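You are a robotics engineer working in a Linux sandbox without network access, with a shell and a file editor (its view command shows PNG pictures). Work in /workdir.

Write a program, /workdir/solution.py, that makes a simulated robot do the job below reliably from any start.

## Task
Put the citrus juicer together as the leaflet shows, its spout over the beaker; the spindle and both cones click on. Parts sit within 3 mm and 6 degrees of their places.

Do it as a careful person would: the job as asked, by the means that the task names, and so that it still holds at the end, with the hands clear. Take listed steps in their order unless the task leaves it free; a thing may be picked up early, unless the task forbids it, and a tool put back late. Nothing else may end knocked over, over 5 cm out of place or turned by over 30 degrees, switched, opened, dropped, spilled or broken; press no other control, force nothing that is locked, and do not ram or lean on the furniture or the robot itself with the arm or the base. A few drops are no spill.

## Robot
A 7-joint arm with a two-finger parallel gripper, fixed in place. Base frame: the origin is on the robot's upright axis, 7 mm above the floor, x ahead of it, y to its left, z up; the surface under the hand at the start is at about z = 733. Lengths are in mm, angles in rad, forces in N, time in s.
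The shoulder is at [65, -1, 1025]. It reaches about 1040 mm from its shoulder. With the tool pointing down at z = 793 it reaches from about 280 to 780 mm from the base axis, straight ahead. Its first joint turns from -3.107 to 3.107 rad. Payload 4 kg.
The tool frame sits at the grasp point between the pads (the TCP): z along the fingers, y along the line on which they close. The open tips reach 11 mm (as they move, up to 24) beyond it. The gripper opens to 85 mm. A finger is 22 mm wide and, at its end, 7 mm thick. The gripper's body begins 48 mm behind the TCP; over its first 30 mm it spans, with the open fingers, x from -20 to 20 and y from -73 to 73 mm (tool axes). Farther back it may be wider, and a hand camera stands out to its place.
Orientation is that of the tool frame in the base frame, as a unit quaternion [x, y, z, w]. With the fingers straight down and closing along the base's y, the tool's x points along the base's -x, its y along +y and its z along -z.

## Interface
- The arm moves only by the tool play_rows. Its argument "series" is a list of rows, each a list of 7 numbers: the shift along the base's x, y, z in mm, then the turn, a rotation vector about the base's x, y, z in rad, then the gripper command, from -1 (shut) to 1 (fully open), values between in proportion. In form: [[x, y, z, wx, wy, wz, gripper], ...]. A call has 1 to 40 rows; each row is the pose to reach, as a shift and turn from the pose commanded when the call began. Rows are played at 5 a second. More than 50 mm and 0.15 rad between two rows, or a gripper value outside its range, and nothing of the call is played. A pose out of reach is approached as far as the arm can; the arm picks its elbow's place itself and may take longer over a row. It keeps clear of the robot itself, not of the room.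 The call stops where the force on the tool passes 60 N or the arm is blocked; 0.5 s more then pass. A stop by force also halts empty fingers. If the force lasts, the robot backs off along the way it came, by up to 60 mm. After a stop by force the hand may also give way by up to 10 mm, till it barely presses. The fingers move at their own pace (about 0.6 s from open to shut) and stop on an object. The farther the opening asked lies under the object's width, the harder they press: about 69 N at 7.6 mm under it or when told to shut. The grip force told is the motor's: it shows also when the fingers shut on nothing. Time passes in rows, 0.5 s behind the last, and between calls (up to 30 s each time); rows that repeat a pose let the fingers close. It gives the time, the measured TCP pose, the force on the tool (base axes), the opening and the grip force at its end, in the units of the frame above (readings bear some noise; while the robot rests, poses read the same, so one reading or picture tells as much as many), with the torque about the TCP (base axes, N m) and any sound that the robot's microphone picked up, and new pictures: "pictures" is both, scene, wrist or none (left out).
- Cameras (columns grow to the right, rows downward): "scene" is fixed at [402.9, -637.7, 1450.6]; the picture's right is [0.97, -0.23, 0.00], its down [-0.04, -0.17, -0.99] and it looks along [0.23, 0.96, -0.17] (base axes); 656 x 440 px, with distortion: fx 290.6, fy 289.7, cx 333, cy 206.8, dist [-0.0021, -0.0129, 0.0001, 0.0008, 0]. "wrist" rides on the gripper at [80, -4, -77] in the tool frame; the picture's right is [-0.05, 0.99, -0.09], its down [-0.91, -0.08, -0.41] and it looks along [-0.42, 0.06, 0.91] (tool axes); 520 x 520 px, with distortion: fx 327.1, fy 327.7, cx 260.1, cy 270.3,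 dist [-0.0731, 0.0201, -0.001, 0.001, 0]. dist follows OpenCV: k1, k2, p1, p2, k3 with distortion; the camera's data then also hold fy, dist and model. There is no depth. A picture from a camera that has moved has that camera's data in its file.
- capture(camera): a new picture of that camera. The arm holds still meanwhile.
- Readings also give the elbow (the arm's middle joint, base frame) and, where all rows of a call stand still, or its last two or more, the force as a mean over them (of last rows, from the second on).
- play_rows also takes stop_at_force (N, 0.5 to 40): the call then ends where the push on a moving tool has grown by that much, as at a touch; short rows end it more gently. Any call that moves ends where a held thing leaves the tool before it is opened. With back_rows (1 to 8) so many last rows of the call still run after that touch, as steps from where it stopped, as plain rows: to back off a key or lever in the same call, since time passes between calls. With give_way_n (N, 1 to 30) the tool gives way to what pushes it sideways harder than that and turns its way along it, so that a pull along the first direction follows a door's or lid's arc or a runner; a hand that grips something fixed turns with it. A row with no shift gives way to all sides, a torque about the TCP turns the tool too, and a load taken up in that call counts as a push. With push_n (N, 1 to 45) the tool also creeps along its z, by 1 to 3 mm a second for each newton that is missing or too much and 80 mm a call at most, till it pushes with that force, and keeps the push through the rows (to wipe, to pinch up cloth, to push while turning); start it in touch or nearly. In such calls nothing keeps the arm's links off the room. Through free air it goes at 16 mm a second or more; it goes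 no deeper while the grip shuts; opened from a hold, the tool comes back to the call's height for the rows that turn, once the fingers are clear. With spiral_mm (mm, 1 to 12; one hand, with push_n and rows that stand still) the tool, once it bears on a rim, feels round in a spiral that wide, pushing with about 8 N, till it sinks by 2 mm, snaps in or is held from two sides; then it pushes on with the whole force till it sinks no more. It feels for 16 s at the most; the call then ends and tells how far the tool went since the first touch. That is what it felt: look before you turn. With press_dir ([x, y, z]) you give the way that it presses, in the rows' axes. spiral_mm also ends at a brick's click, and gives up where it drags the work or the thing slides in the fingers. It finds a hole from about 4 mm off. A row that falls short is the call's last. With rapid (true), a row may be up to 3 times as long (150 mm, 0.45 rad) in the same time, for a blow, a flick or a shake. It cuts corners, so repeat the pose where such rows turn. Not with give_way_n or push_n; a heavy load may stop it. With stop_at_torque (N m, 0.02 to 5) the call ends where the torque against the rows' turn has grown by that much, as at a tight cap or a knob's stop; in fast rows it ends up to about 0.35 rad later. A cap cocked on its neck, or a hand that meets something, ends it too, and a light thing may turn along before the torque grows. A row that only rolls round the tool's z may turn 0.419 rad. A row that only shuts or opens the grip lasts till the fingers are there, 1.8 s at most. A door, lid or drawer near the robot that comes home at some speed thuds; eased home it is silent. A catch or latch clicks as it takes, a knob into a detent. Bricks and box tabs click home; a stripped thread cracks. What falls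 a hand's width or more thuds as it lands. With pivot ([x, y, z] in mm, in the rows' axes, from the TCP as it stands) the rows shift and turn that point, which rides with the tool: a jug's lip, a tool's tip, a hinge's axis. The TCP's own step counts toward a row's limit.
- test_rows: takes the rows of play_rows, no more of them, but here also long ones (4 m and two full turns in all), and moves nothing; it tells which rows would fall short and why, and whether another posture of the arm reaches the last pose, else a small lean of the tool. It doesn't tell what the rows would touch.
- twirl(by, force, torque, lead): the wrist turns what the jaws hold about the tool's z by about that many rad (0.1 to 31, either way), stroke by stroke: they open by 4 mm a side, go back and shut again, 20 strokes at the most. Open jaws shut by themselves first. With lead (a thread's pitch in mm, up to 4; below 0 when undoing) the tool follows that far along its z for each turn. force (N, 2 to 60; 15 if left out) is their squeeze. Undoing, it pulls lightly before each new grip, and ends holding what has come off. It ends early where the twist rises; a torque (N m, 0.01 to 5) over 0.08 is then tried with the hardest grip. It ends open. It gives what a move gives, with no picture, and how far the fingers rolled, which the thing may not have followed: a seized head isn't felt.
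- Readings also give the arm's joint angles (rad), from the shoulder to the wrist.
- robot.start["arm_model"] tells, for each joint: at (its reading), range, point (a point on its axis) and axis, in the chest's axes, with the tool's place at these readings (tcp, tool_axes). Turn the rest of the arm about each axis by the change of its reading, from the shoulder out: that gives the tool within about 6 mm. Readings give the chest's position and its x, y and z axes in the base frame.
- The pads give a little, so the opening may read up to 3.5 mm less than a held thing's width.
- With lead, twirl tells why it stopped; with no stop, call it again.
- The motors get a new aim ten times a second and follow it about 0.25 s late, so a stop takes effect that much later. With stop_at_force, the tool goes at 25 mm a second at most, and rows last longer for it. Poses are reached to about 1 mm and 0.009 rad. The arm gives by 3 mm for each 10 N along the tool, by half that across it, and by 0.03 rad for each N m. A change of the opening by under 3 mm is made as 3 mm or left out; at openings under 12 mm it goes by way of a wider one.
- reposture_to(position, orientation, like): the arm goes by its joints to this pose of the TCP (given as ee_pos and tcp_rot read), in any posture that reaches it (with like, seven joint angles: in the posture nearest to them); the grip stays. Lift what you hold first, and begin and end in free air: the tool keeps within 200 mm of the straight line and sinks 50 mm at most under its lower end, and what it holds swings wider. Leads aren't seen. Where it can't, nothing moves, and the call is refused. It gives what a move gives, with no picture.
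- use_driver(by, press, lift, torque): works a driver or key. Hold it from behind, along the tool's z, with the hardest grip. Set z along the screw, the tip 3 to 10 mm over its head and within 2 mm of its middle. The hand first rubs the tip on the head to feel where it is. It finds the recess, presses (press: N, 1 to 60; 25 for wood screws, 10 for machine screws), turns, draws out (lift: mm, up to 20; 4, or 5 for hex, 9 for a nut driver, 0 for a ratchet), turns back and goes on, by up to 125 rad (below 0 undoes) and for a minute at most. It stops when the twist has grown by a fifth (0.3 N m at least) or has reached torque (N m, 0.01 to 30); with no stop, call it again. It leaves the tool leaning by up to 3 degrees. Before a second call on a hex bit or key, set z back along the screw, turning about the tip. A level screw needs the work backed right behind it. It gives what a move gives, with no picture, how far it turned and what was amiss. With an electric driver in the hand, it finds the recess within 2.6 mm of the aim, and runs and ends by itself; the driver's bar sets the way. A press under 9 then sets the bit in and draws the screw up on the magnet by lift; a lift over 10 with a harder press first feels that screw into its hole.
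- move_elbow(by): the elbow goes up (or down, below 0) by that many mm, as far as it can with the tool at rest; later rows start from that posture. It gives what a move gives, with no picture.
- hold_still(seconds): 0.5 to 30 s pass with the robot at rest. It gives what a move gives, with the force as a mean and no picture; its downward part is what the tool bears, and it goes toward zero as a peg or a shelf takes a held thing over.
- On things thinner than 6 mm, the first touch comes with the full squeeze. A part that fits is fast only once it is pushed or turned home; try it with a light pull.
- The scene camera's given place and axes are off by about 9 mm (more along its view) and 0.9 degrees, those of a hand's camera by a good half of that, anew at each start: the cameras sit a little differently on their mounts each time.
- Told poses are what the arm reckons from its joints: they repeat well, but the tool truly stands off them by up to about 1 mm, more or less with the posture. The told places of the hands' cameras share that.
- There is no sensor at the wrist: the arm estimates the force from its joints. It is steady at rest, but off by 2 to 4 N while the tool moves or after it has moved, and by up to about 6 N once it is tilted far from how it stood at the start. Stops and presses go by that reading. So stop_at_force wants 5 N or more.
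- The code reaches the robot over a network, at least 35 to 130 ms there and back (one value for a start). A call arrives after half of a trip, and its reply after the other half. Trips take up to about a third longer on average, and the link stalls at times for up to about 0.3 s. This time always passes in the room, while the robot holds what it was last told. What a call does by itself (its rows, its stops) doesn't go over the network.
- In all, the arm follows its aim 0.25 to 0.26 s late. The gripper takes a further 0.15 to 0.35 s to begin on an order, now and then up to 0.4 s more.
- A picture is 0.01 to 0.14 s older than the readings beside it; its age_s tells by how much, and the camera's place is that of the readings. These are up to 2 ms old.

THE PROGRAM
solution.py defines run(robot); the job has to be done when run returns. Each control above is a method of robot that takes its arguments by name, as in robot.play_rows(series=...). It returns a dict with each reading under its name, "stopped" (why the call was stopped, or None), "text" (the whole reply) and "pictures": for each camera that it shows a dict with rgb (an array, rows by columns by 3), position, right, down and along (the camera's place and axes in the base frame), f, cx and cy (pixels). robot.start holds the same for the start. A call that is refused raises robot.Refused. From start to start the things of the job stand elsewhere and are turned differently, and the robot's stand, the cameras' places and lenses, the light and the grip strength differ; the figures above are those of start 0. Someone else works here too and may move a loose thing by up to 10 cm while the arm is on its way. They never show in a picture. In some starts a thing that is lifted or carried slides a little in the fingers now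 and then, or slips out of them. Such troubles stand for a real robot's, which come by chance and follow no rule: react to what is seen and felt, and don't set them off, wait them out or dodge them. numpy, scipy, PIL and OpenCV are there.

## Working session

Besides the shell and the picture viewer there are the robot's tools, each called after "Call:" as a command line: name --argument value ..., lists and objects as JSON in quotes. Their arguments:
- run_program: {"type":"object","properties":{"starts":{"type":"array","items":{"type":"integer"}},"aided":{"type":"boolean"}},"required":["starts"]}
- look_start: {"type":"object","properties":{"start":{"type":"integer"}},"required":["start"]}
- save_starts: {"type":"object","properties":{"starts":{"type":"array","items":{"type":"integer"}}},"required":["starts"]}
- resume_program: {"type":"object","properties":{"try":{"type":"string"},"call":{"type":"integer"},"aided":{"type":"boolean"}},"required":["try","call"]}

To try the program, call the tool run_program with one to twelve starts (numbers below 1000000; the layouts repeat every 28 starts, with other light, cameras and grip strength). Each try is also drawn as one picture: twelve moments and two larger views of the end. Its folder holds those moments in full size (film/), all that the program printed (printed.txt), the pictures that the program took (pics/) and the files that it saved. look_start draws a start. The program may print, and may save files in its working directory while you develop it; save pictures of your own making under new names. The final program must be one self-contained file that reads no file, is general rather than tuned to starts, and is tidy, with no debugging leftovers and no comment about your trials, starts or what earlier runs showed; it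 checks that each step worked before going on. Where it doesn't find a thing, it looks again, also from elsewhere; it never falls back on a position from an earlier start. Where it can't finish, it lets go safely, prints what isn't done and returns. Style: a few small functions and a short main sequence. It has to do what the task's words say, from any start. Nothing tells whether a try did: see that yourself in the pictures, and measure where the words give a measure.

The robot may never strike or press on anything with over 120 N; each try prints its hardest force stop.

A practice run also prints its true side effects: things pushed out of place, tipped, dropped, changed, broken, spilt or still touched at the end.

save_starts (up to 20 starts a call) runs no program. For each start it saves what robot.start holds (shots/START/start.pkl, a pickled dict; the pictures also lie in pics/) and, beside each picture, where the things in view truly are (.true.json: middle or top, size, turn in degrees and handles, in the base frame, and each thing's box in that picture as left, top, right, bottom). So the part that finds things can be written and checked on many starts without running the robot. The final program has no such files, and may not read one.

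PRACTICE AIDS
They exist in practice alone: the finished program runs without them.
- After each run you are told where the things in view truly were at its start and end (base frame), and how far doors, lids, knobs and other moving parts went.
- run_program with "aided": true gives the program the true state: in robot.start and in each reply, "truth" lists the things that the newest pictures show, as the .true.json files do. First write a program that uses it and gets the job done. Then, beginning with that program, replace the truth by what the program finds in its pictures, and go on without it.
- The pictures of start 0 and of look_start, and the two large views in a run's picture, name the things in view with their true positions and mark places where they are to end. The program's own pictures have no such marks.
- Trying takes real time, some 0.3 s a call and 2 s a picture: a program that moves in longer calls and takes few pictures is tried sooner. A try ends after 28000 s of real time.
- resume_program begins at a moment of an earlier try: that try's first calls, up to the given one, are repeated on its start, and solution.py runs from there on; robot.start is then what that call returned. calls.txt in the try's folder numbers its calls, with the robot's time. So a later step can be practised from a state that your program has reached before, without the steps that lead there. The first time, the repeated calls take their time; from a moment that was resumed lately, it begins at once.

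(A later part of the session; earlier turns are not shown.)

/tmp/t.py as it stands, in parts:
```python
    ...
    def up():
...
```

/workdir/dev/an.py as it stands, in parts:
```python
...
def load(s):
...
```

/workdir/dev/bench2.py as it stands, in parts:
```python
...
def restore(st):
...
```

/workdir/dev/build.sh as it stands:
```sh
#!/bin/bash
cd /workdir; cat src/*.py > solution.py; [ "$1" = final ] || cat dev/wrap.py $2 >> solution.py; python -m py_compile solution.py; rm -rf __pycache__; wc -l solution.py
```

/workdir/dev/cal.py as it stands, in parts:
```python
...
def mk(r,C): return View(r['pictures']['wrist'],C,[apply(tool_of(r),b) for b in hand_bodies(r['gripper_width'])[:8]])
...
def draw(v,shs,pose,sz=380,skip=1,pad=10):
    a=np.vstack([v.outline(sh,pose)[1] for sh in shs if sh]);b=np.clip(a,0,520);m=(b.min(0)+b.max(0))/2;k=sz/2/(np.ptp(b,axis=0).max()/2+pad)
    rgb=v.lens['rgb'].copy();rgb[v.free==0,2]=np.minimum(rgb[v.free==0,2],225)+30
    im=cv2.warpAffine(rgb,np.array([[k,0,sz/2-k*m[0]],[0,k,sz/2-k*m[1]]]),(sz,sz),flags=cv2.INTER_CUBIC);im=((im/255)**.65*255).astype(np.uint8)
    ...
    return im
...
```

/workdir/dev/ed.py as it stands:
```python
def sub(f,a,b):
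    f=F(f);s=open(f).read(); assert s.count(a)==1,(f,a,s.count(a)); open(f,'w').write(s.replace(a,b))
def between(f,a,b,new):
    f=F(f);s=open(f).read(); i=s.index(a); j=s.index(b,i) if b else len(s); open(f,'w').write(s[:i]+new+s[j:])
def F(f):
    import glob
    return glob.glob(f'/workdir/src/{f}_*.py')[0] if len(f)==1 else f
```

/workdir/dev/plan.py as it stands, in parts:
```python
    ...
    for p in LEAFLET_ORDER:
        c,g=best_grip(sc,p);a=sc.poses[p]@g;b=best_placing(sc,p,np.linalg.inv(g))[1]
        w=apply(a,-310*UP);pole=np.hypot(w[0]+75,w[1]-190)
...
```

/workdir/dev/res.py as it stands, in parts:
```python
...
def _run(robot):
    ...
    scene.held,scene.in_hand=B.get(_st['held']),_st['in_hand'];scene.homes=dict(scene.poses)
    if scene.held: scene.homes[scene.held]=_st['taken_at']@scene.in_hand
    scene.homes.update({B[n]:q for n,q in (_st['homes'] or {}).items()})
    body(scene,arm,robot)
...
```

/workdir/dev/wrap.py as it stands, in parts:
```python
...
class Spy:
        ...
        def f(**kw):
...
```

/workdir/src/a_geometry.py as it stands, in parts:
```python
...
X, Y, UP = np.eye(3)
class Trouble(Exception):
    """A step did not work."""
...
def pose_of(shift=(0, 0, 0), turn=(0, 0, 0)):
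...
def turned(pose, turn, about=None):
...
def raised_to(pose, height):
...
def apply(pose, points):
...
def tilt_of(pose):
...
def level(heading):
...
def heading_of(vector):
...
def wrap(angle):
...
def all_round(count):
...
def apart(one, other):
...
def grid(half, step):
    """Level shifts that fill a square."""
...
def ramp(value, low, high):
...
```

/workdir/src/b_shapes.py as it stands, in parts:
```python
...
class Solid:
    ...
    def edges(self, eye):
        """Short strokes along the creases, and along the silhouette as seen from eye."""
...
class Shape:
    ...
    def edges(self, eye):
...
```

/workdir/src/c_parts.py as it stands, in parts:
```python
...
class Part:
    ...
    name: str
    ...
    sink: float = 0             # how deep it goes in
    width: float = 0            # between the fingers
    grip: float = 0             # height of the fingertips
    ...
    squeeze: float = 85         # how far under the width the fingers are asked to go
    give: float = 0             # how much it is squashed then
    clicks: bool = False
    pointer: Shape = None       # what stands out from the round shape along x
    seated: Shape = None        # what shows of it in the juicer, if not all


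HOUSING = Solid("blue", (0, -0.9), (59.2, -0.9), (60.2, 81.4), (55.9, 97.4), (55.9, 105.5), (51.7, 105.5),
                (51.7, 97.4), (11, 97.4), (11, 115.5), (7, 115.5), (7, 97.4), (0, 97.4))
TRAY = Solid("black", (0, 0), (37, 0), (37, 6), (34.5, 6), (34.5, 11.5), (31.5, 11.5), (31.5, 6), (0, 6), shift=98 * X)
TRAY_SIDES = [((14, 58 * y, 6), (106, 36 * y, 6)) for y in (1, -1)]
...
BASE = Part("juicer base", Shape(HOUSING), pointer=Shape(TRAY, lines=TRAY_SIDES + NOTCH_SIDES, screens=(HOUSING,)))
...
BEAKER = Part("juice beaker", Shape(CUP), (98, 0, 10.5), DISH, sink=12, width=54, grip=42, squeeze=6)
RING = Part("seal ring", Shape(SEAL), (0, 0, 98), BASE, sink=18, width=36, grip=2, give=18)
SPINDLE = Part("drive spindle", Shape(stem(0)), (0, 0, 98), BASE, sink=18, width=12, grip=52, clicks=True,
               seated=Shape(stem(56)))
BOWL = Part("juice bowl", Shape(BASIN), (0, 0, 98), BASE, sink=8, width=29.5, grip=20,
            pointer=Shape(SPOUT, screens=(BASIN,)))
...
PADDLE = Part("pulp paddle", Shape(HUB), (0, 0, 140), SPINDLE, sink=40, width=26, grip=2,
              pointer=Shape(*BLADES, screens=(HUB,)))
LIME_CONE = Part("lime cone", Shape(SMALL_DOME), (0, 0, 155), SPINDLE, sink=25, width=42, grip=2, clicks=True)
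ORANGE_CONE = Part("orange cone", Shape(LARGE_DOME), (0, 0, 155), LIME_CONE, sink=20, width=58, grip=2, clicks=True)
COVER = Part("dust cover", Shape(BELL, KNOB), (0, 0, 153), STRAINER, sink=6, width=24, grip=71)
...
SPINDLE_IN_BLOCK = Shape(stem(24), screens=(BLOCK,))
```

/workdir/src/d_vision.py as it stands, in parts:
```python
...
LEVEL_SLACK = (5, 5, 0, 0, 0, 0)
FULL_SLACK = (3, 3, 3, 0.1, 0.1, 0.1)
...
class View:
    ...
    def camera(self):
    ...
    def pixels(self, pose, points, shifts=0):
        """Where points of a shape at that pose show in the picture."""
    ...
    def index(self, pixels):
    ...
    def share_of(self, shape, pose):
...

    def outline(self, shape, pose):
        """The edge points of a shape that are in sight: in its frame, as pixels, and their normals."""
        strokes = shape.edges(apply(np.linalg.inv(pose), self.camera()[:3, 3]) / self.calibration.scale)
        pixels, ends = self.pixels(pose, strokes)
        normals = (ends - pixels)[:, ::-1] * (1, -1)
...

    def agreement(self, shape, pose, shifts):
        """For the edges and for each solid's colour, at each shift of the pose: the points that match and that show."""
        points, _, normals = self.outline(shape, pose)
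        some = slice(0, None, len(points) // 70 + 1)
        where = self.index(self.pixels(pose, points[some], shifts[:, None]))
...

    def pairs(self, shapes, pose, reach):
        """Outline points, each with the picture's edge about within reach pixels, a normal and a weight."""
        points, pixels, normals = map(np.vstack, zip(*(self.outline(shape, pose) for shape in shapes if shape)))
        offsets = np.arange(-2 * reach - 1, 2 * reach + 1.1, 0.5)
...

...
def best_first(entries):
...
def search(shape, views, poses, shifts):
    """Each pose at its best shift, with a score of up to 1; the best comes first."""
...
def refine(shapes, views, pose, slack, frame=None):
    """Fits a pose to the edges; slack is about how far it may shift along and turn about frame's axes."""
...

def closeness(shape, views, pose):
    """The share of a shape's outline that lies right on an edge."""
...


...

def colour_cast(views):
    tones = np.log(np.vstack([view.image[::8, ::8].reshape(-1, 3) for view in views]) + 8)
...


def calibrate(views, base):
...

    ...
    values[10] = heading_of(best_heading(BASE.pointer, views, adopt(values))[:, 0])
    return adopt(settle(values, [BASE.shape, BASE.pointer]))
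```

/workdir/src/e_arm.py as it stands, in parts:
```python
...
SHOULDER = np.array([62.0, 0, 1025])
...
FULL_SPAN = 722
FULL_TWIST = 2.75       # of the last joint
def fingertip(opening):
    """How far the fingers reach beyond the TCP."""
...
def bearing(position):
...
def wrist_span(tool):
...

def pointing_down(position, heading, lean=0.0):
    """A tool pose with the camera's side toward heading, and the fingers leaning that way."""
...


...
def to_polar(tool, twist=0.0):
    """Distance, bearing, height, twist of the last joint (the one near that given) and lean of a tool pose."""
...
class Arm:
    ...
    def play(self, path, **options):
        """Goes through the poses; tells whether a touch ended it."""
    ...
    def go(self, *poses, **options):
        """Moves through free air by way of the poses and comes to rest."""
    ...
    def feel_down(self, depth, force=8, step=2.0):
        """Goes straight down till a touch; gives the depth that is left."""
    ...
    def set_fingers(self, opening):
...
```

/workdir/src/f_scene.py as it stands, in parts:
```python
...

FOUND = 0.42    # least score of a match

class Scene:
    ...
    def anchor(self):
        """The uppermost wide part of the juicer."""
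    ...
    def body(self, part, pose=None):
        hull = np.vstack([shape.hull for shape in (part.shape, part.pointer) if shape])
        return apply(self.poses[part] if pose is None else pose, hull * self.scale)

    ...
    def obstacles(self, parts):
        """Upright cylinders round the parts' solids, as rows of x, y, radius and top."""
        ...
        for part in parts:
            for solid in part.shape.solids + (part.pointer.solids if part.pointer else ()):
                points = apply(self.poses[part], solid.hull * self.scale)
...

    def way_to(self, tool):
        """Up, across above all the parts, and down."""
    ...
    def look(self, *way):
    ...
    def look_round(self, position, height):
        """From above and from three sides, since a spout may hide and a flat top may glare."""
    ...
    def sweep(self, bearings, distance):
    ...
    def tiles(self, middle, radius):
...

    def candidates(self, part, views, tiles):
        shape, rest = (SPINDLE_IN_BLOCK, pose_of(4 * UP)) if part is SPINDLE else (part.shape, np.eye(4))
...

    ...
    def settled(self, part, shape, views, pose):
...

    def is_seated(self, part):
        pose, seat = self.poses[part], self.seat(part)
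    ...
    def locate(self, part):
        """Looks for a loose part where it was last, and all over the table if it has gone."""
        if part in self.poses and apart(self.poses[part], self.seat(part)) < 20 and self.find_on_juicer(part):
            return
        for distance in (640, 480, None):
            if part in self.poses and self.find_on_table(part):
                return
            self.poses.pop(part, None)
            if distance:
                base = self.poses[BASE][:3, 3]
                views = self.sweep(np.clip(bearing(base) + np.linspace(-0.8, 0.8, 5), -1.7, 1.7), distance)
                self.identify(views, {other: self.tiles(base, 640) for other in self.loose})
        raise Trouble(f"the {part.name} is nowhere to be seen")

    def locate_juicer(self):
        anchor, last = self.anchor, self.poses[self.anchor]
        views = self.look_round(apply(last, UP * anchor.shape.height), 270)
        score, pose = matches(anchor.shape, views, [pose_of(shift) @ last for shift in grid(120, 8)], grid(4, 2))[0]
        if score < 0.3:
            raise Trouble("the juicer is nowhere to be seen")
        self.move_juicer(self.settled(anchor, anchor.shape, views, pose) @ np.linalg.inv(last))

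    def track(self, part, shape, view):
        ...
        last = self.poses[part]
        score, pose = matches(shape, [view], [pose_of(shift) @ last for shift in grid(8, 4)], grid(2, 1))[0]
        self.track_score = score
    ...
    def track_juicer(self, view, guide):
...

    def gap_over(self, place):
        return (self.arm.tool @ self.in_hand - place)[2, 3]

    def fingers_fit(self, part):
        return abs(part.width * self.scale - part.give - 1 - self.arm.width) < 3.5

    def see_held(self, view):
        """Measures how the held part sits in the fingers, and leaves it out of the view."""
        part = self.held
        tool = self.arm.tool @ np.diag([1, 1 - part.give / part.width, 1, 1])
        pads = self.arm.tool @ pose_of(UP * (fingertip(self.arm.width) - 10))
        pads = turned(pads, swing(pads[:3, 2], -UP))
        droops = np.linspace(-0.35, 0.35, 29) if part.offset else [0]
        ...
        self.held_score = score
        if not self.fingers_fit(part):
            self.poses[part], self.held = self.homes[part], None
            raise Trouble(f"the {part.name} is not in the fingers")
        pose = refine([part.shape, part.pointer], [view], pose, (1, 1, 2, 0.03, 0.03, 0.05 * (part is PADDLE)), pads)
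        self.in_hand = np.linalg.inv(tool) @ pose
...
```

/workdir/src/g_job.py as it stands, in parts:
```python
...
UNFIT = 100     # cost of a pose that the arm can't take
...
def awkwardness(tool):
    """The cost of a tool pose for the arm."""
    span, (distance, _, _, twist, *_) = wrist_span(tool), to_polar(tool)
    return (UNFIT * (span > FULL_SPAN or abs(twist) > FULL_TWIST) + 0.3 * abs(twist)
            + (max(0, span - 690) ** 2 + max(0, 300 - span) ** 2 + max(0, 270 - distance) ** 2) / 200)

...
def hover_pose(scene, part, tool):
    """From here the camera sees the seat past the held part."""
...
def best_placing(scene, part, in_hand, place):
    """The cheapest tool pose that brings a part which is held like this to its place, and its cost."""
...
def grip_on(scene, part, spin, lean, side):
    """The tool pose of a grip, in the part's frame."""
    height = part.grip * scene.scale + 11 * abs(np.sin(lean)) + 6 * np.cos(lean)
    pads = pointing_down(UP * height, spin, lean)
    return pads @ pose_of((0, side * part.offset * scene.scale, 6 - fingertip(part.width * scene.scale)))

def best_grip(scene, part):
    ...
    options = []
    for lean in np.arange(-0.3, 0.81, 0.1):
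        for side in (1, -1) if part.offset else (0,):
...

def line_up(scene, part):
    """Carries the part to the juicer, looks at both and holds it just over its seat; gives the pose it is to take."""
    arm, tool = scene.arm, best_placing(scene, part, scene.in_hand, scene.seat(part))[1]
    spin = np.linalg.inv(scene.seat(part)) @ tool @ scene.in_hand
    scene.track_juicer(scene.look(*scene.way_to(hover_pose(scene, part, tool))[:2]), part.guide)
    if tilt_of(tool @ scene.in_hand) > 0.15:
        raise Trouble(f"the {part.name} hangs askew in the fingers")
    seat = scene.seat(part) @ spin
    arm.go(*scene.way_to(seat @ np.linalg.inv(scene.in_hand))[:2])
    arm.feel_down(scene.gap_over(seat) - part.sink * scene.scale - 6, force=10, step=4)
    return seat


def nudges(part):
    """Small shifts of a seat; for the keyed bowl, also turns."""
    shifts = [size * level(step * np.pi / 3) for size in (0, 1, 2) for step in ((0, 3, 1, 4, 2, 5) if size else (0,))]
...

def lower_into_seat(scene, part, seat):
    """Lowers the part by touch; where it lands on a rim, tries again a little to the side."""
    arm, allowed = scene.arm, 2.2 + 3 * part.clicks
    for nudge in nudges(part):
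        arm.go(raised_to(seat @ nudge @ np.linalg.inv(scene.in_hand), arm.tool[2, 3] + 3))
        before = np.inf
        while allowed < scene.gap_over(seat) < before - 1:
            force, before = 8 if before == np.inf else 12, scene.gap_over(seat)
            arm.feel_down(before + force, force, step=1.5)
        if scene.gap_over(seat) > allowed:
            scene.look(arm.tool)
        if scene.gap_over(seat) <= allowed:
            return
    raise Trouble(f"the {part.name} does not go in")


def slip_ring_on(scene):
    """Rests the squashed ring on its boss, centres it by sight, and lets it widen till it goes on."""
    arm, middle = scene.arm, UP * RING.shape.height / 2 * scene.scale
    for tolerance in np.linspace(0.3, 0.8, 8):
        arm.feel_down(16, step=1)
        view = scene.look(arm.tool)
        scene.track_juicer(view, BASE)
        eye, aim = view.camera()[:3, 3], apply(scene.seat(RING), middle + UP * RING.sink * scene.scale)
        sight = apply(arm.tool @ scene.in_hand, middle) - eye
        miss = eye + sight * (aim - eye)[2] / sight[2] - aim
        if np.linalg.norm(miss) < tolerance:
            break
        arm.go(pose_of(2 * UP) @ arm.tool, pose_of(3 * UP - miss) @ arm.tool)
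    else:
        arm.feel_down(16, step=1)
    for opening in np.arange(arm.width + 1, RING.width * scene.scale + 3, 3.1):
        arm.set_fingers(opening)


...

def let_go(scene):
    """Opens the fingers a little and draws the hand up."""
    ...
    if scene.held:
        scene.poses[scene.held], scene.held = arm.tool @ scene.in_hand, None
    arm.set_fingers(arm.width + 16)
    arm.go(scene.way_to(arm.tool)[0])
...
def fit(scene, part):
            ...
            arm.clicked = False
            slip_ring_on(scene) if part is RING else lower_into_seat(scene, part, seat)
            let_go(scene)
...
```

View /workdir/dev/m.png

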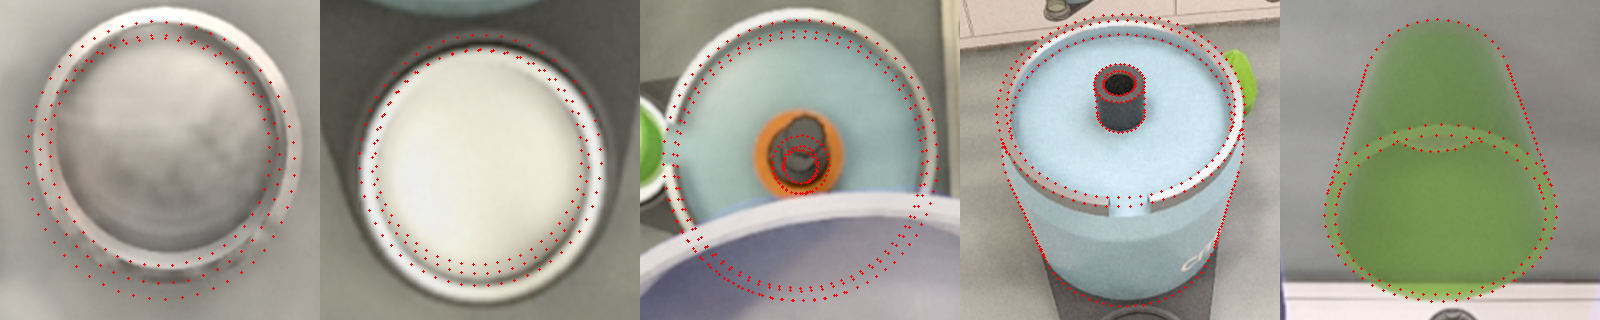

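```bash
cd /workdir/dev && cat > /tmp/e.py <<'EOF'
from ed import *
between('d','def closeness','def colour_cast','''def closeness(shapes, views, pose):
    """The share of the outline that lies right on an edge."""
    near, shown = 0, 15
    for view in views:
        points, found, _, weights = view.pairs(shapes, pose, 1)
        near += weights @ np.exp(-((view.pixels(pose, points) - found) ** 2).sum(1))
        shown += view.free[view.index(view.outline(shapes, pose)[1])].sum()
    return near / shown


def best_heading(pointer, views, pose):
    """Turns a pose about its own axis till its pointer matches."""
    poses = [pose @ pose_of(turn=UP * angle) for angle in all_round(240)]
    return search(pointer, views, poses, grid(0, 1))[0][1]


def match(shapes, views, poses, shifts, slack=LEVEL_SLACK):
    """The closest fit of a round shape and its pointer, if any, near one of the poses, and its score."""
    def fitted(poses, shapes, slack):
        poses = [refine(shapes, views, pose, slack) for pose in poses]
        return best_first([(closeness(shapes, views, pose), pose) for pose in poses])

    rough = [pose for score, pose in search(shapes[0], views, poses, shifts)[:8] if score > 0.08]
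    if not rough:
        return 0.0, poses[0]
    fits = fitted(rough, shapes[:1], slack)
    neighbours = [pose_of(shift) @ fits[0][1] for shift in grid(2.5, 2.5)]
    fits[0] = fitted(neighbours, shapes[:1], slack)[0]
    for pointer in shapes[1:]:
        fits = fitted([best_heading(pointer, views, pose) for _, pose in fits[:4]], shapes, (*slack[:5], 0.1))
    return fits[0]


''')
between('d','    def outline(self','        pixels, ends','''    def outline(self, shapes, pose):
        """The edge points of shapes that are in sight: in their frame, as pixels, and their normals."""
        eye = apply(np.linalg.inv(pose), self.camera()[:3, 3]) / self.calibration.scale
        strokes = np.concatenate([shape.edges(eye) for shape in shapes], 1)
''')
sub('d','self.outline(shape, pose)\n        some','self.outline([shape], pose)\n        some')
sub('d','map(np.vstack, zip(*(self.outline(shape, pose) for shape in shapes if shape)))','self.outline(shapes, pose)')
sub('d','[BASE.shape, BASE.pointer]','BASE.shapes')
sub('cal.py','v.outline(sh,pose)','v.outline([sh],pose)')
sub('c','''    give: float = 0             # how much it is squashed then
''','''    least_lean: float = -0.3    # of the fingers
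''')
sub('c','''if not all
''','''if not all

    @property
    def shapes(self):
        return [self.shape, self.pointer] if self.pointer else [self.shape]
''')
sub('c','sink=18, width=36, grip=2, give=18)','sink=18, width=8, grip=4, offset=14.2, least_lean=0.6)')
between('f','    def candidates(self','    def is_seated','''    def best_match(self, part, views, tiles):
        if part is SPINDLE:
            return match([SPINDLE_IN_BLOCK], views, [tile @ pose_of(4 * UP) for tile in tiles], grid(40, 2))
        return match(part.shapes, views, tiles, grid(40, 2))

    def identify(self, views, places):
        """Looks for each part at its places on the table; tells which it found."""
        matches = [(*self.best_match(part, views, tiles), part) for part, tiles in places.items()]
        known = list(self.fitted)
        for score, pose, part in best_first(matches):
            taken = self.obstacles(known)
            if score > FOUND and all(np.linalg.norm(taken[:, :2] - pose[:2, 3], axis=1) > taken[:, 2]):
                self.poses[part] = self.homes[part] = pose
                known.append(part)
        return known

    def find_on_table(self, part):
        """Looks for a part and its neighbours round the place where it was last."""
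        views = self.look_round(self.poses[part][:3, 3] * (1, 1, 0) + UP * self.table, 330)
        shown = [other for other in self.loose if other in self.poses and
                 (other is part or max(view.share_of(other.shape, self.poses[other]) for view in views) > 0.8)]
        return part in self.identify(views, {other: self.tiles(self.poses[other][:3, 3], 160) for other in shown})

    def find_on_juicer(self, part):
        """Looks for a part in its seat, or caught above it."""
        seat, shapes = self.seat(part), [part.seated] if part.seated else part.shapes
        views = self.look_round(seat[:3, 3], 230)
        score, pose = match(shapes, views, [seat], grid(0, 1), (2, 2, 3, 0.02, 0.02, 0))
        tilts = np.array([1, 2, 3]) * (0.22 if part is RING else 0.1)
        tilted = [seat] + [turned(seat, tilt * axis) for tilt in tilts for axis in level(all_round(12))]
        shifts = np.vstack([grid(9, 1.5) + UP * rise for rise in range(3, int(part.sink) + 12, 3)])
        other_score, other_pose = match(shapes, views, tilted, shifts, FULL_SLACK)
        self.checked = [score, other_score]
        if 0.9 * other_score > score:
            score, pose = other_score, other_pose
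        if score > FOUND:
            self.poses[part] = pose
        self.checked += [pose, seat]
        return score > FOUND

''')
sub('f','FOUND = 0.42','FOUND = 0.4 ')
sub('f','''matches(anchor.shape, views, [pose_of(shift) @ last for shift in grid(120, 8)], grid(4, 2))[0]''','''match(anchor.shapes, views, [pose_of(shift) @ last for shift in grid(80, 80)], grid(40, 2))''')
sub('f','self.settled(anchor, anchor.shape, views, pose) @','pose @')
sub('f','matches(shape, [view], [pose_of(shift) @ last for shift in grid(8, 4)], grid(2, 1))[0]','match([shape], [view], [pose_of(shift) @ last for shift in grid(7.5, 1.5)], grid(0, 1))')
sub('f','[shape.hull for shape in (part.shape, part.pointer) if shape]','[shape.hull for shape in part.shapes]')
sub('f','part.shape.solids + (part.pointer.solids if part.pointer else ())','sum((shape.solids for shape in part.shapes), ())')
sub('f',' - part.give - 1',' - 1')
sub('f','''        part = self.held
        tool = self.arm.tool @ np.diag([1, 1 - part.give / part.width, 1, 1])
        pads = self.arm.tool @ pose_of(UP * (fingertip(self.arm.width) - 10))
''','''        part, tool = self.held, self.arm.tool
        pads = tool @ pose_of(UP * (fingertip(self.arm.width) - 11))
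''')
sub('f','refine([part.shape, part.pointer], [view]','refine(part.shapes, [view]')
sub('g','''11 * abs(np.sin(lean)) + 6 * np.cos(lean)''','''11 * (abs(np.sin(lean)) + np.cos(lean))''')
sub('g','''6 - fingertip(part.width''','''11 - fingertip(part.width''')
sub('g','np.arange(-0.3, 0.81, 0.1)','np.arange(part.least_lean, 0.81, 0.1)')
sub('e','def pointing_down','''def wrist_bend(tool):
    """How far the tool is bent down from the line of the forearm, with the elbow up."""
    reach = apply(tool, -310 * UP) - SHOULDER
    span, outward = np.linalg.norm(reach), level(heading_of(reach))
    forearm = np.arcsin(reach[2] / span) - np.arccos(np.clip((span ** 2 + 314 ** 2 - 421 ** 2) / (628 * span), -1, 1))
    return wrap(forearm - np.arctan2(tool[2, 2], tool[:3, 2] @ outward))


def pointing_down''')
sub('g','''    span, (distance, _, _, twist, *_) = wrist_span(tool), to_polar(tool)
    return (UNFIT * (span > FULL_SPAN or abs(twist) > FULL_TWIST) + 0.3 * abs(twist)
''','''    span, bend, (distance, _, _, twist, *_) = wrist_span(tool), wrist_bend(tool), to_polar(tool)
    return (UNFIT * (span > FULL_SPAN or abs(twist) > FULL_TWIST or bend > 1.9) + 0.3 * abs(twist) + 10 * max(0, 0.4 - bend)
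''')
sub('plan.py','best_placing(sc,p,np.linalg.inv(g))','best_placing(sc,p,np.linalg.inv(g),sc.seat(p))')
EOF
PYTHONPATH=. python /tmp/e.py; time OMP_NUM_THREADS=1 python -W ignore bench2.py 013,025 2>&1 | grep -v '^seal ring' | tail -50 | cut -c1-200 | tail -n +12; (python plan.py $(seq 0 13) > /tmp/p1 & python plan.py $(seq 14 27) > /tmp/p2; wait; cat /tmp/p1 /tmp/p2)
```

```text
line_up score false err
 drip dish      18 [0.50 0.00 0.14] [0.59 0.18 0.76] [0.65 0.25 2.25]
 juice beaker   17 [0.63 0.00 0.16] [0.74 0.21 0.99] [0.80 0.40 1.92]
 seal ring      10 [0.52 0.00 0.13] [0.54 0.10 0.54] [0.62 0.13 1.25]
 drive spindle  6 [0.55 0.00 0.29] [0.59 0.14 0.45] [0.62 0.20 1.40]
 juice bowl     6 [0.44 0.00 0.33] [0.49 0.00 0.55] [0.55 0.16 0.97]
 pulp strainer  2 [0.46 0.07 0.61] [0.47 0.09 0.96] [0.48 0.11 1.31]
 pulp paddle    2 [0.51 0.00 0.29] [0.52 0.00 0.37] [0.54 0.00 0.46]
 lime cone      2 [0.53 0.00 0.36] [0.53 0.08 0.37] [0.54 0.16 0.39]
 orange cone    2 [0.40 0.00 0.27] [0.44 0.00 0.31] [0.48 0.00 0.34]
 dust cover     2 [0.48 0.00 0.24] [0.50 0.08 0.39] [0.52 0.16 0.54]
check seat other xy z tiltmm nextabsent
 drip dish      15 [0.69 0.69 0.11 -0.41 0.04 0.00] [0.74 0.74 0.75 0.81 0.15 0.00] [0.79 0.79 1.16 1.59 0.24 0.00]
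 juice beaker   15 [0.70 0.70 0.27 -0.81 0.01 0.00] [0.77 0.77 0.87 0.25 0.07 0.00] [0.81 0.81 1.37 1.09 0.10 0.00]
 seal ring      6 [0.54 0.54 0.29 -1.02 0.01 0.00] [0.58 0.59 0.73 -0.66 0.05 0.14] [0.59 0.60 1.45 -0.09 0.12 0.38]
 drive spindle  5 [0.00 0.26 0.24 -1.24 0.03 0.17] [0.70 0.70 0.37 0.19 0.04 0.19] [0.72 0.72 8.44 1.00 1.94 0.22]
 juice bowl     2 [0.56 0.57 0.62 -0.46 0.14 0.26] [0.57 0.57 0.77 -0.27 0.16 0.27] [0.57 0.58 0.91 -0.08 0.18 0.28]
 pulp strainer  2 [0.63 0.64 0.18 0.64 0.23 0.42] [0.68 0.68 0.63 0.71 0.28 0.45] [0.73 0.73 1.09 0.79 0.33 0.47]
 pulp paddle    2 [0.47 0.48 0.37 -1.19 0.07 0.00] [0.53 0.54 0.74 -1.18 0.09 0.00] [0.59 0.59 1.10 -1.18 0.11 0.00]
 lime cone      2 [0.77 0.78 0.25 0.38 0.01 0.00] [0.79 0.80 0.51 0.93 0.06 0.00] [0.81 0.81 0.77 1.47 0.11 0.00]
 orange cone    2 [0.73 0.72 0.22 -1.01 0.15 0.25] [0.74 0.74 0.44 -0.54 0.15 0.29] [0.74 0.77 0.67 -0.06 0.16 0.32]
 dust cover     2 [0.46 0.47 1.83 0.96 0.52 nan] [0.50 0.49 1.90 1.06 1.16 nan] [0.53 0.52 1.96 1.15 1.80 nan]
('line_up', 'drip dish') [0.55 0.20 2.19] ('013_start141', 28)
('pick_up', 'juice beaker') [0.00 0.00 nan] ('013_start148', 40)
('pick_up', 'dust cover') [0.43 0.16 1.95] ('013_start148', 272)
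('line_up', 'drip dish') [0.59 0.18 2.25] ('013_start152', 27)
('line_up', 'juice beaker') [0.80 0.18 1.92] ('013_start152', 44)
('pick_up', 'juice beaker') [0.65 0.00 1.82] ('025_start145', 41)
('pick_up', 'seal ring') [0.00 0.00 nan] ('025_start147', 66)
 0 665   8  0.3 |  1  0.0 |  4  0.6 |  1  0.1 |  1  0.0 |  0  0.0 |  1  0.1 |  1  0.1 |  2  0.3 |  3  0.5 5
 1 670 105  0.8 |  5  0.2 |  4  0.6 |  1  0.1 |  1  0.0 |  0  0.0 |  1  0.1 |  2  0.3 |  1  0.1 |  4  0.7 5
 2 555   3  0.2 |  1  0.0 |  4  0.6 |  0  0.0 |  1  0.0 |  0  0.0 |  0  0.0 |  1  0.0 |  0  0.0 |  0  0.0 5
 3 577  10  0.3 |  0  0.0 |  4  0.6 |  0  0.0 |  1  0.2 |  0  0.0 |  1  0.0 |  0  0.0 |  0  0.0 |  0  0.0 5
 4 433   4  0.4 |  2  0.2 |  4  0.6 |  0  0.0 |  0  0.0 |  0  0.0 |  0  0.0 |  0  0.0 |  0  0.0 |  3  0.4 5
 5 550   9 -0.3 |  4 -0.2 |  4  0.6 |  0  0.0 |  1  0.0 |  0  0.0 |  1  0.0 |  0  0.0 |  0  0.0 |  4  0.6 5
 6 508   7 -0.3 |  0  0.0 |  4  0.6 |  0  0.0 |  0  0.0 |  0  0.0 |  1  0.0 |  1  0.0 |  0  0.0 |  1  0.2 5
 7 669   2  0.3 |  0  0.0 |  4  0.6 |  1  0.1 |  2  0.2 |  0  0.0 |  1  0.1 |  1  0.1 |  1  0.1 |  1  0.2 4
 8 470   7  0.5 |  0  0.0 |  4  0.6 |  0  0.0 |  0  0.0 |  1  0.0 |  1  0.0 |  0  0.0 |  1  0.1 |  1  0.2 4
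 9 678   3  0.3 |  0  0.0 |  4  0.6 |  1  0.1 |  2  0.2 |  0  0.0 |  2  0.2 |  1  0.1 |  1  0.1 |  1  0.2 5
10 537   5  0.3 |  0  0.0 |  4  0.6 |  0  0.0 | 11  0.6 |  2  0.2 |  1  0.0 |  0  0.0 |  0  0.0 |  0  0.0 4
11 682   3  0.4 |  0  0.0 |  4  0.6 |  1  0.1 |  3  0.2 |  0  0.0 |  2  0.2 |  1  0.1 |  1  0.1 |  4  0.6 4
12 615  15  0.7 |  0  0.0 |  4  0.6 |  0  0.0 |  3  0.5 |  0  0.0 |  1  0.0 | 22  0.7 |  0  0.0 |  0  0.0 5
13 617   3  0.3 |  1  0.0 |  4  0.6 |  0  0.0 |  0  0.0 |  0  0.0 |  0  0.0 |  0  0.0 |  0  0.0 |  0  0.0 5
14 633   4  0.4 |  0  0.0 |  5  0.6 |  0  0.0 |  1  0.0 |  0  0.0 |154  0.1 |  7  0.7 |  0  0.0 |  2  0.3 5
15 601   8  0.4 |  0  0.0 |  4  0.6 |  0  0.0 |  2  0.3 |  0  0.0 |  0  0.0 |  1  0.1 |  0  0.0 |  0  0.0 5
16 562   3  0.4 |  0  0.0 |  4  0.6 |  0  0.0 |  4  0.5 |  0  0.0 |  1  0.0 |  0  0.0 | 12  0.2 |  0  0.0 5
17 516  11 -0.2 |  0  0.0 |  4  0.6 |  0  0.0 |  0  0.0 |  0  0.0 |  1  0.0 |  1  0.1 |  0  0.0 |  3  0.5 5
18 552  19 -0.2 |  0  0.0 |  4  0.6 |  1  0.1 |  3  0.4 |  0  0.0 |  0  0.0 |  1  0.0 |  0  0.0 |  0  0.0 5
19 661   2  0.3 |  0  0.0 |  4  0.6 |  1  0.1 |  0  0.0 |  2  0.3 |  4  0.1 |  6  0.6 |  1  0.1 |  1  0.2 5
20 550   4 -0.2 |  1  0.0 |  4  0.6 |  0  0.0 |  0  0.0 |  0  0.0 |  2  0.3 |  0  0.0 |  0  0.0 |  4  0.6 5
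21 619   2  0.3 |  1  0.0 |  4  0.6 |  0  0.0 |  4  0.6 |  0  0.0 |  0  0.0 |  0  0.0 |  1  0.1 |  0  0.0 5
22 668   2  0.3 |  1  0.0 |  4  0.6 |  1  0.1 |  1  0.0 |  1  0.1 |  1  0.1 |  5  0.6 |  1  0.2 |  4  0.6 5
23 582  24 -0.1 |  1  0.2 |  8  0.6 |  0  0.0 |  0  0.0 |  0  0.0 |  0  0.0 |  1  0.2 |  1  0.1 |  2  0.4 5
24 653   2  0.3 |  0  0.0 |  4  0.6 |  0  0.0 |  0  0.0 |  0  0.0 |  1  0.0 |  0  0.0 |  0  0.0 |  3  0.5 5
25 633   3  0.3 |  0  0.0 |  4  0.6 |  2  0.4 |  1  0.1 |  0  0.0 |  1  0.0 |  0  0.0 |  0  0.0 |  1  0.1 4
26 622   3  0.3 |  1  0.0 |  7  0.6 |  0  0.0 |  1  0.0 |  0  0.0 |  0  0.0 |  0  0.0 |  0  0.0 |  3  0.5 5
27 596   4  0.4 |  2  0.0 |  4  0.6 |  0  0.0 |  0  0.0 |  0  0.0 |  0  0.0 |  1  0.0 |  0  0.0 |  2  0.3 5
real	3m43.008s
user	7m8.804s
sys	0m1.197s
```

```bash
cd /workdir/dev && cat > /tmp/e.py <<'EOF'
from ed import *
between('g','def line_up','def nudges','''def line_up(scene, part):
    """Carries the part to the juicer, looks at both and holds it just over its seat; gives the pose it is to take."""
    arm, tool = scene.arm, best_placing(scene, part, scene.in_hand, scene.seat(part))[1]
    spin = np.linalg.inv(scene.seat(part)) @ tool @ scene.in_hand
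    scene.track_juicer(scene.look(*scene.way_to(hover_pose(scene, part, tool))[:2]), part.guide)
    if tilt_of(tool @ scene.in_hand) > 0.15 + 0.2 * (part is RING):
        raise Trouble(f"the {part.name} hangs askew in the fingers")
    arm.go(*scene.way_to(scene.seat(part) @ spin @ np.linalg.inv(scene.in_hand))[:2])
    arm.feel_down(scene.gap() - part.sink * scene.scale - 6, force=10, step=4)
    if part is RING:
        scene.track_juicer(scene.look(arm.tool), BASE)
    return scene.seat(part) @ spin


''')
between('g','def lower_into_seat','def let_go','''def lower_into_seat(scene, part, seat):
    """Lowers the part by touch; where it lands on a rim, tries again a little to the side."""
    arm, allowed = scene.arm, part.short * scene.scale
    for nudge in nudges(part):
        arm.go(raised_to(seat @ nudge @ np.linalg.inv(scene.in_hand), arm.tool[2, 3] + 3))
        before = np.inf
        while allowed < scene.gap() < before - 1:
            force, before = 8 if before == np.inf else 12, scene.gap()
            arm.feel_down(before + force, force, step=1.5)
        if scene.gap() > allowed or part is RING:
            scene.look(arm.tool)
        if scene.gap() <= allowed:
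            return
    raise Trouble(f"the {part.name} does not go in")


def level_ring(scene):
    """Hooks the high side of a ring that has tipped on its boss outward, then pushes it down astride the boss."""
    arm, low = scene.arm, heading_of(scene.poses[RING][:3, 2])
    top = apply(scene.seat(RING), UP * (RING.sink * scene.scale + fingertip(0)))

    def go_to(position, heading, opening):
        arm.go(scene.way_to(arm.tool)[0])
        arm.set_fingers(opening)
        arm.go(*scene.way_to(min((pointing_down(position, heading + flip) for flip in all_round(2)), key=awkwardness)))

    go_to(top + 3 * UP + 26 * level(low), low, 0)
    arm.play([pose_of(-way * level(low)) @ arm.tool for way in range(1, 36)], stop_at_force=6)
    go_to(top + 20 * UP, low + np.pi / 2, 22 * scene.scale + 4)
    arm.feel_down(28, force=15)
    arm.go(scene.way_to(arm.tool)[0])


''')
between('f','    def gap_over','    def fingers_fit','''    def gap(self):
        """How high the held part is over its seat."""
        return (self.arm.tool @ self.in_hand - self.seat(self.held))[2, 3]

''')
sub('g','slip_ring_on(scene) if part is RING else lower_into_seat','lower_into_seat')
sub('c','''    width: float''','''    short: float = 2.2          # how far over its seat it may be let go
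    width: float''')
sub('c','sink=18, width=8','sink=18, short=15.3, width=8')
sub('c','sink=18, width=12','sink=18, short=5, width=12')
sub('c','sink=25, width=42','sink=25, short=5, width=42')
sub('c','sink=20, width=58','sink=20, short=5, width=58')
between('f','        if not self.fingers_fit(part):\n','        pose = refine(part.shapes, [view]','')
sub('f','''    def see_held(self, view):
        """Measures how the held part sits in the fingers, and leaves it out of the view."""
''','''    def release(self):
        self.poses[self.held], self.held = self.arm.tool @ self.in_hand, None

    def see_held(self, view):
        """Measures how the held part sits in the fingers, and leaves it out of the view."""
        if not self.fingers_fit(self.held):
            raise Trouble(f"the {self.held.name} is not in the fingers")
''')
sub('g','        scene.poses[scene.held], scene.held = arm.tool @ scene.in_hand, None\n','        scene.release()\n')
sub('g','''            if scene.held:
                home''','''            if scene.held and scene.fingers_fit(scene.held):
                home''')
between('f','        if part in self.poses and apart(self.poses[part], self.seat(part)) < 20','    def locate_juicer','''        if part in self.poses and apart(self.poses[part], self.seat(part)) < 20 and self.find_on_juicer(part):
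            return
        if part in self.poses and self.find_on_table(part) or self.find_on_juicer(part):
            return
        base = self.poses[BASE][:3, 3]
        for distance in (640, 480):
            views = self.sweep(np.clip(bearing(base) + np.linspace(-0.8, 0.8, 5), -1.7, 1.7), distance)
            if part in self.identify(views, {other: self.tiles(base, 640) for other in self.loose}):
                if self.find_on_table(part):
                    return
        raise Trouble(f"the {part.name} is nowhere to be seen")

''')
sub('d','''        fits = fitted([best_heading(pointer, views, pose) for _, pose in fits[:4]], shapes, (*slack[:5], 0.1))
    return fits[0]''','''        fits = fitted([best_heading(pointer, views, pose) for _, pose in fits[:4]], shapes, (*slack[:5], 0.1))
    score, pose = fits[0]
    return score * ramp(search(shapes[-1], views, [pose], grid(0, 1))[0][0], 0, 0.12), pose''')
EOF
PYTHONPATH=. python /tmp/e.py; ./build.sh dev
python - <<'EOF'
import sys;sys.argv=['','']
from bench2 import *
for s in ('013_start148','025_start143'):
    L=load(s);P=[(i,r) for i,r in enumerate(L) if r.get('pictures') and r['part']]
    for k,(i,r) in enumerate(P):
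        if r['state']['checked'] and r['part'][:4] in('pulp','juic') and 'beak' not in r['part']:
            sc=restore(L[i+1]['state']);V=[mk(q,sc.calibration) for _,q in P[k-2:k+1]];sc.look_round=lambda *a:V;p=BOWL if 'bowl' in r['part'] else PADDLE;sc.find_on_juicer(p)
            print(r['part'],f(sc.checked[:2],2),search(p.pointer,V,[sc.checked[2]],grid(0,1))[0][0],(sc.checked[2]-sc.checked[3])[:3,3].round(1))
EOF
```

```text
1072 solution.py
juice bowl [0.57 0.58] 0.3408207074711383 [ 0.3 -0.5 -0.1]
pulp strainer [0.33 0.32] 0.09557628415799248 [ 0.1  1.9 -4.7]
pulp paddle [0.47 0.48] 0.510002673993255 [-0.1  0.3 -1.2]
juice bowl [0.56 0.57] 0.2487521907140909 [-0.9  0.1 -0.5]
pulp strainer [0.34 0.30] 0.09010748867667805 [-0.1 -1.6 -7.8]
pulp paddle [0.59 0.59] 0.5903859667111464 [ 1.   0.4 -1.2]
```

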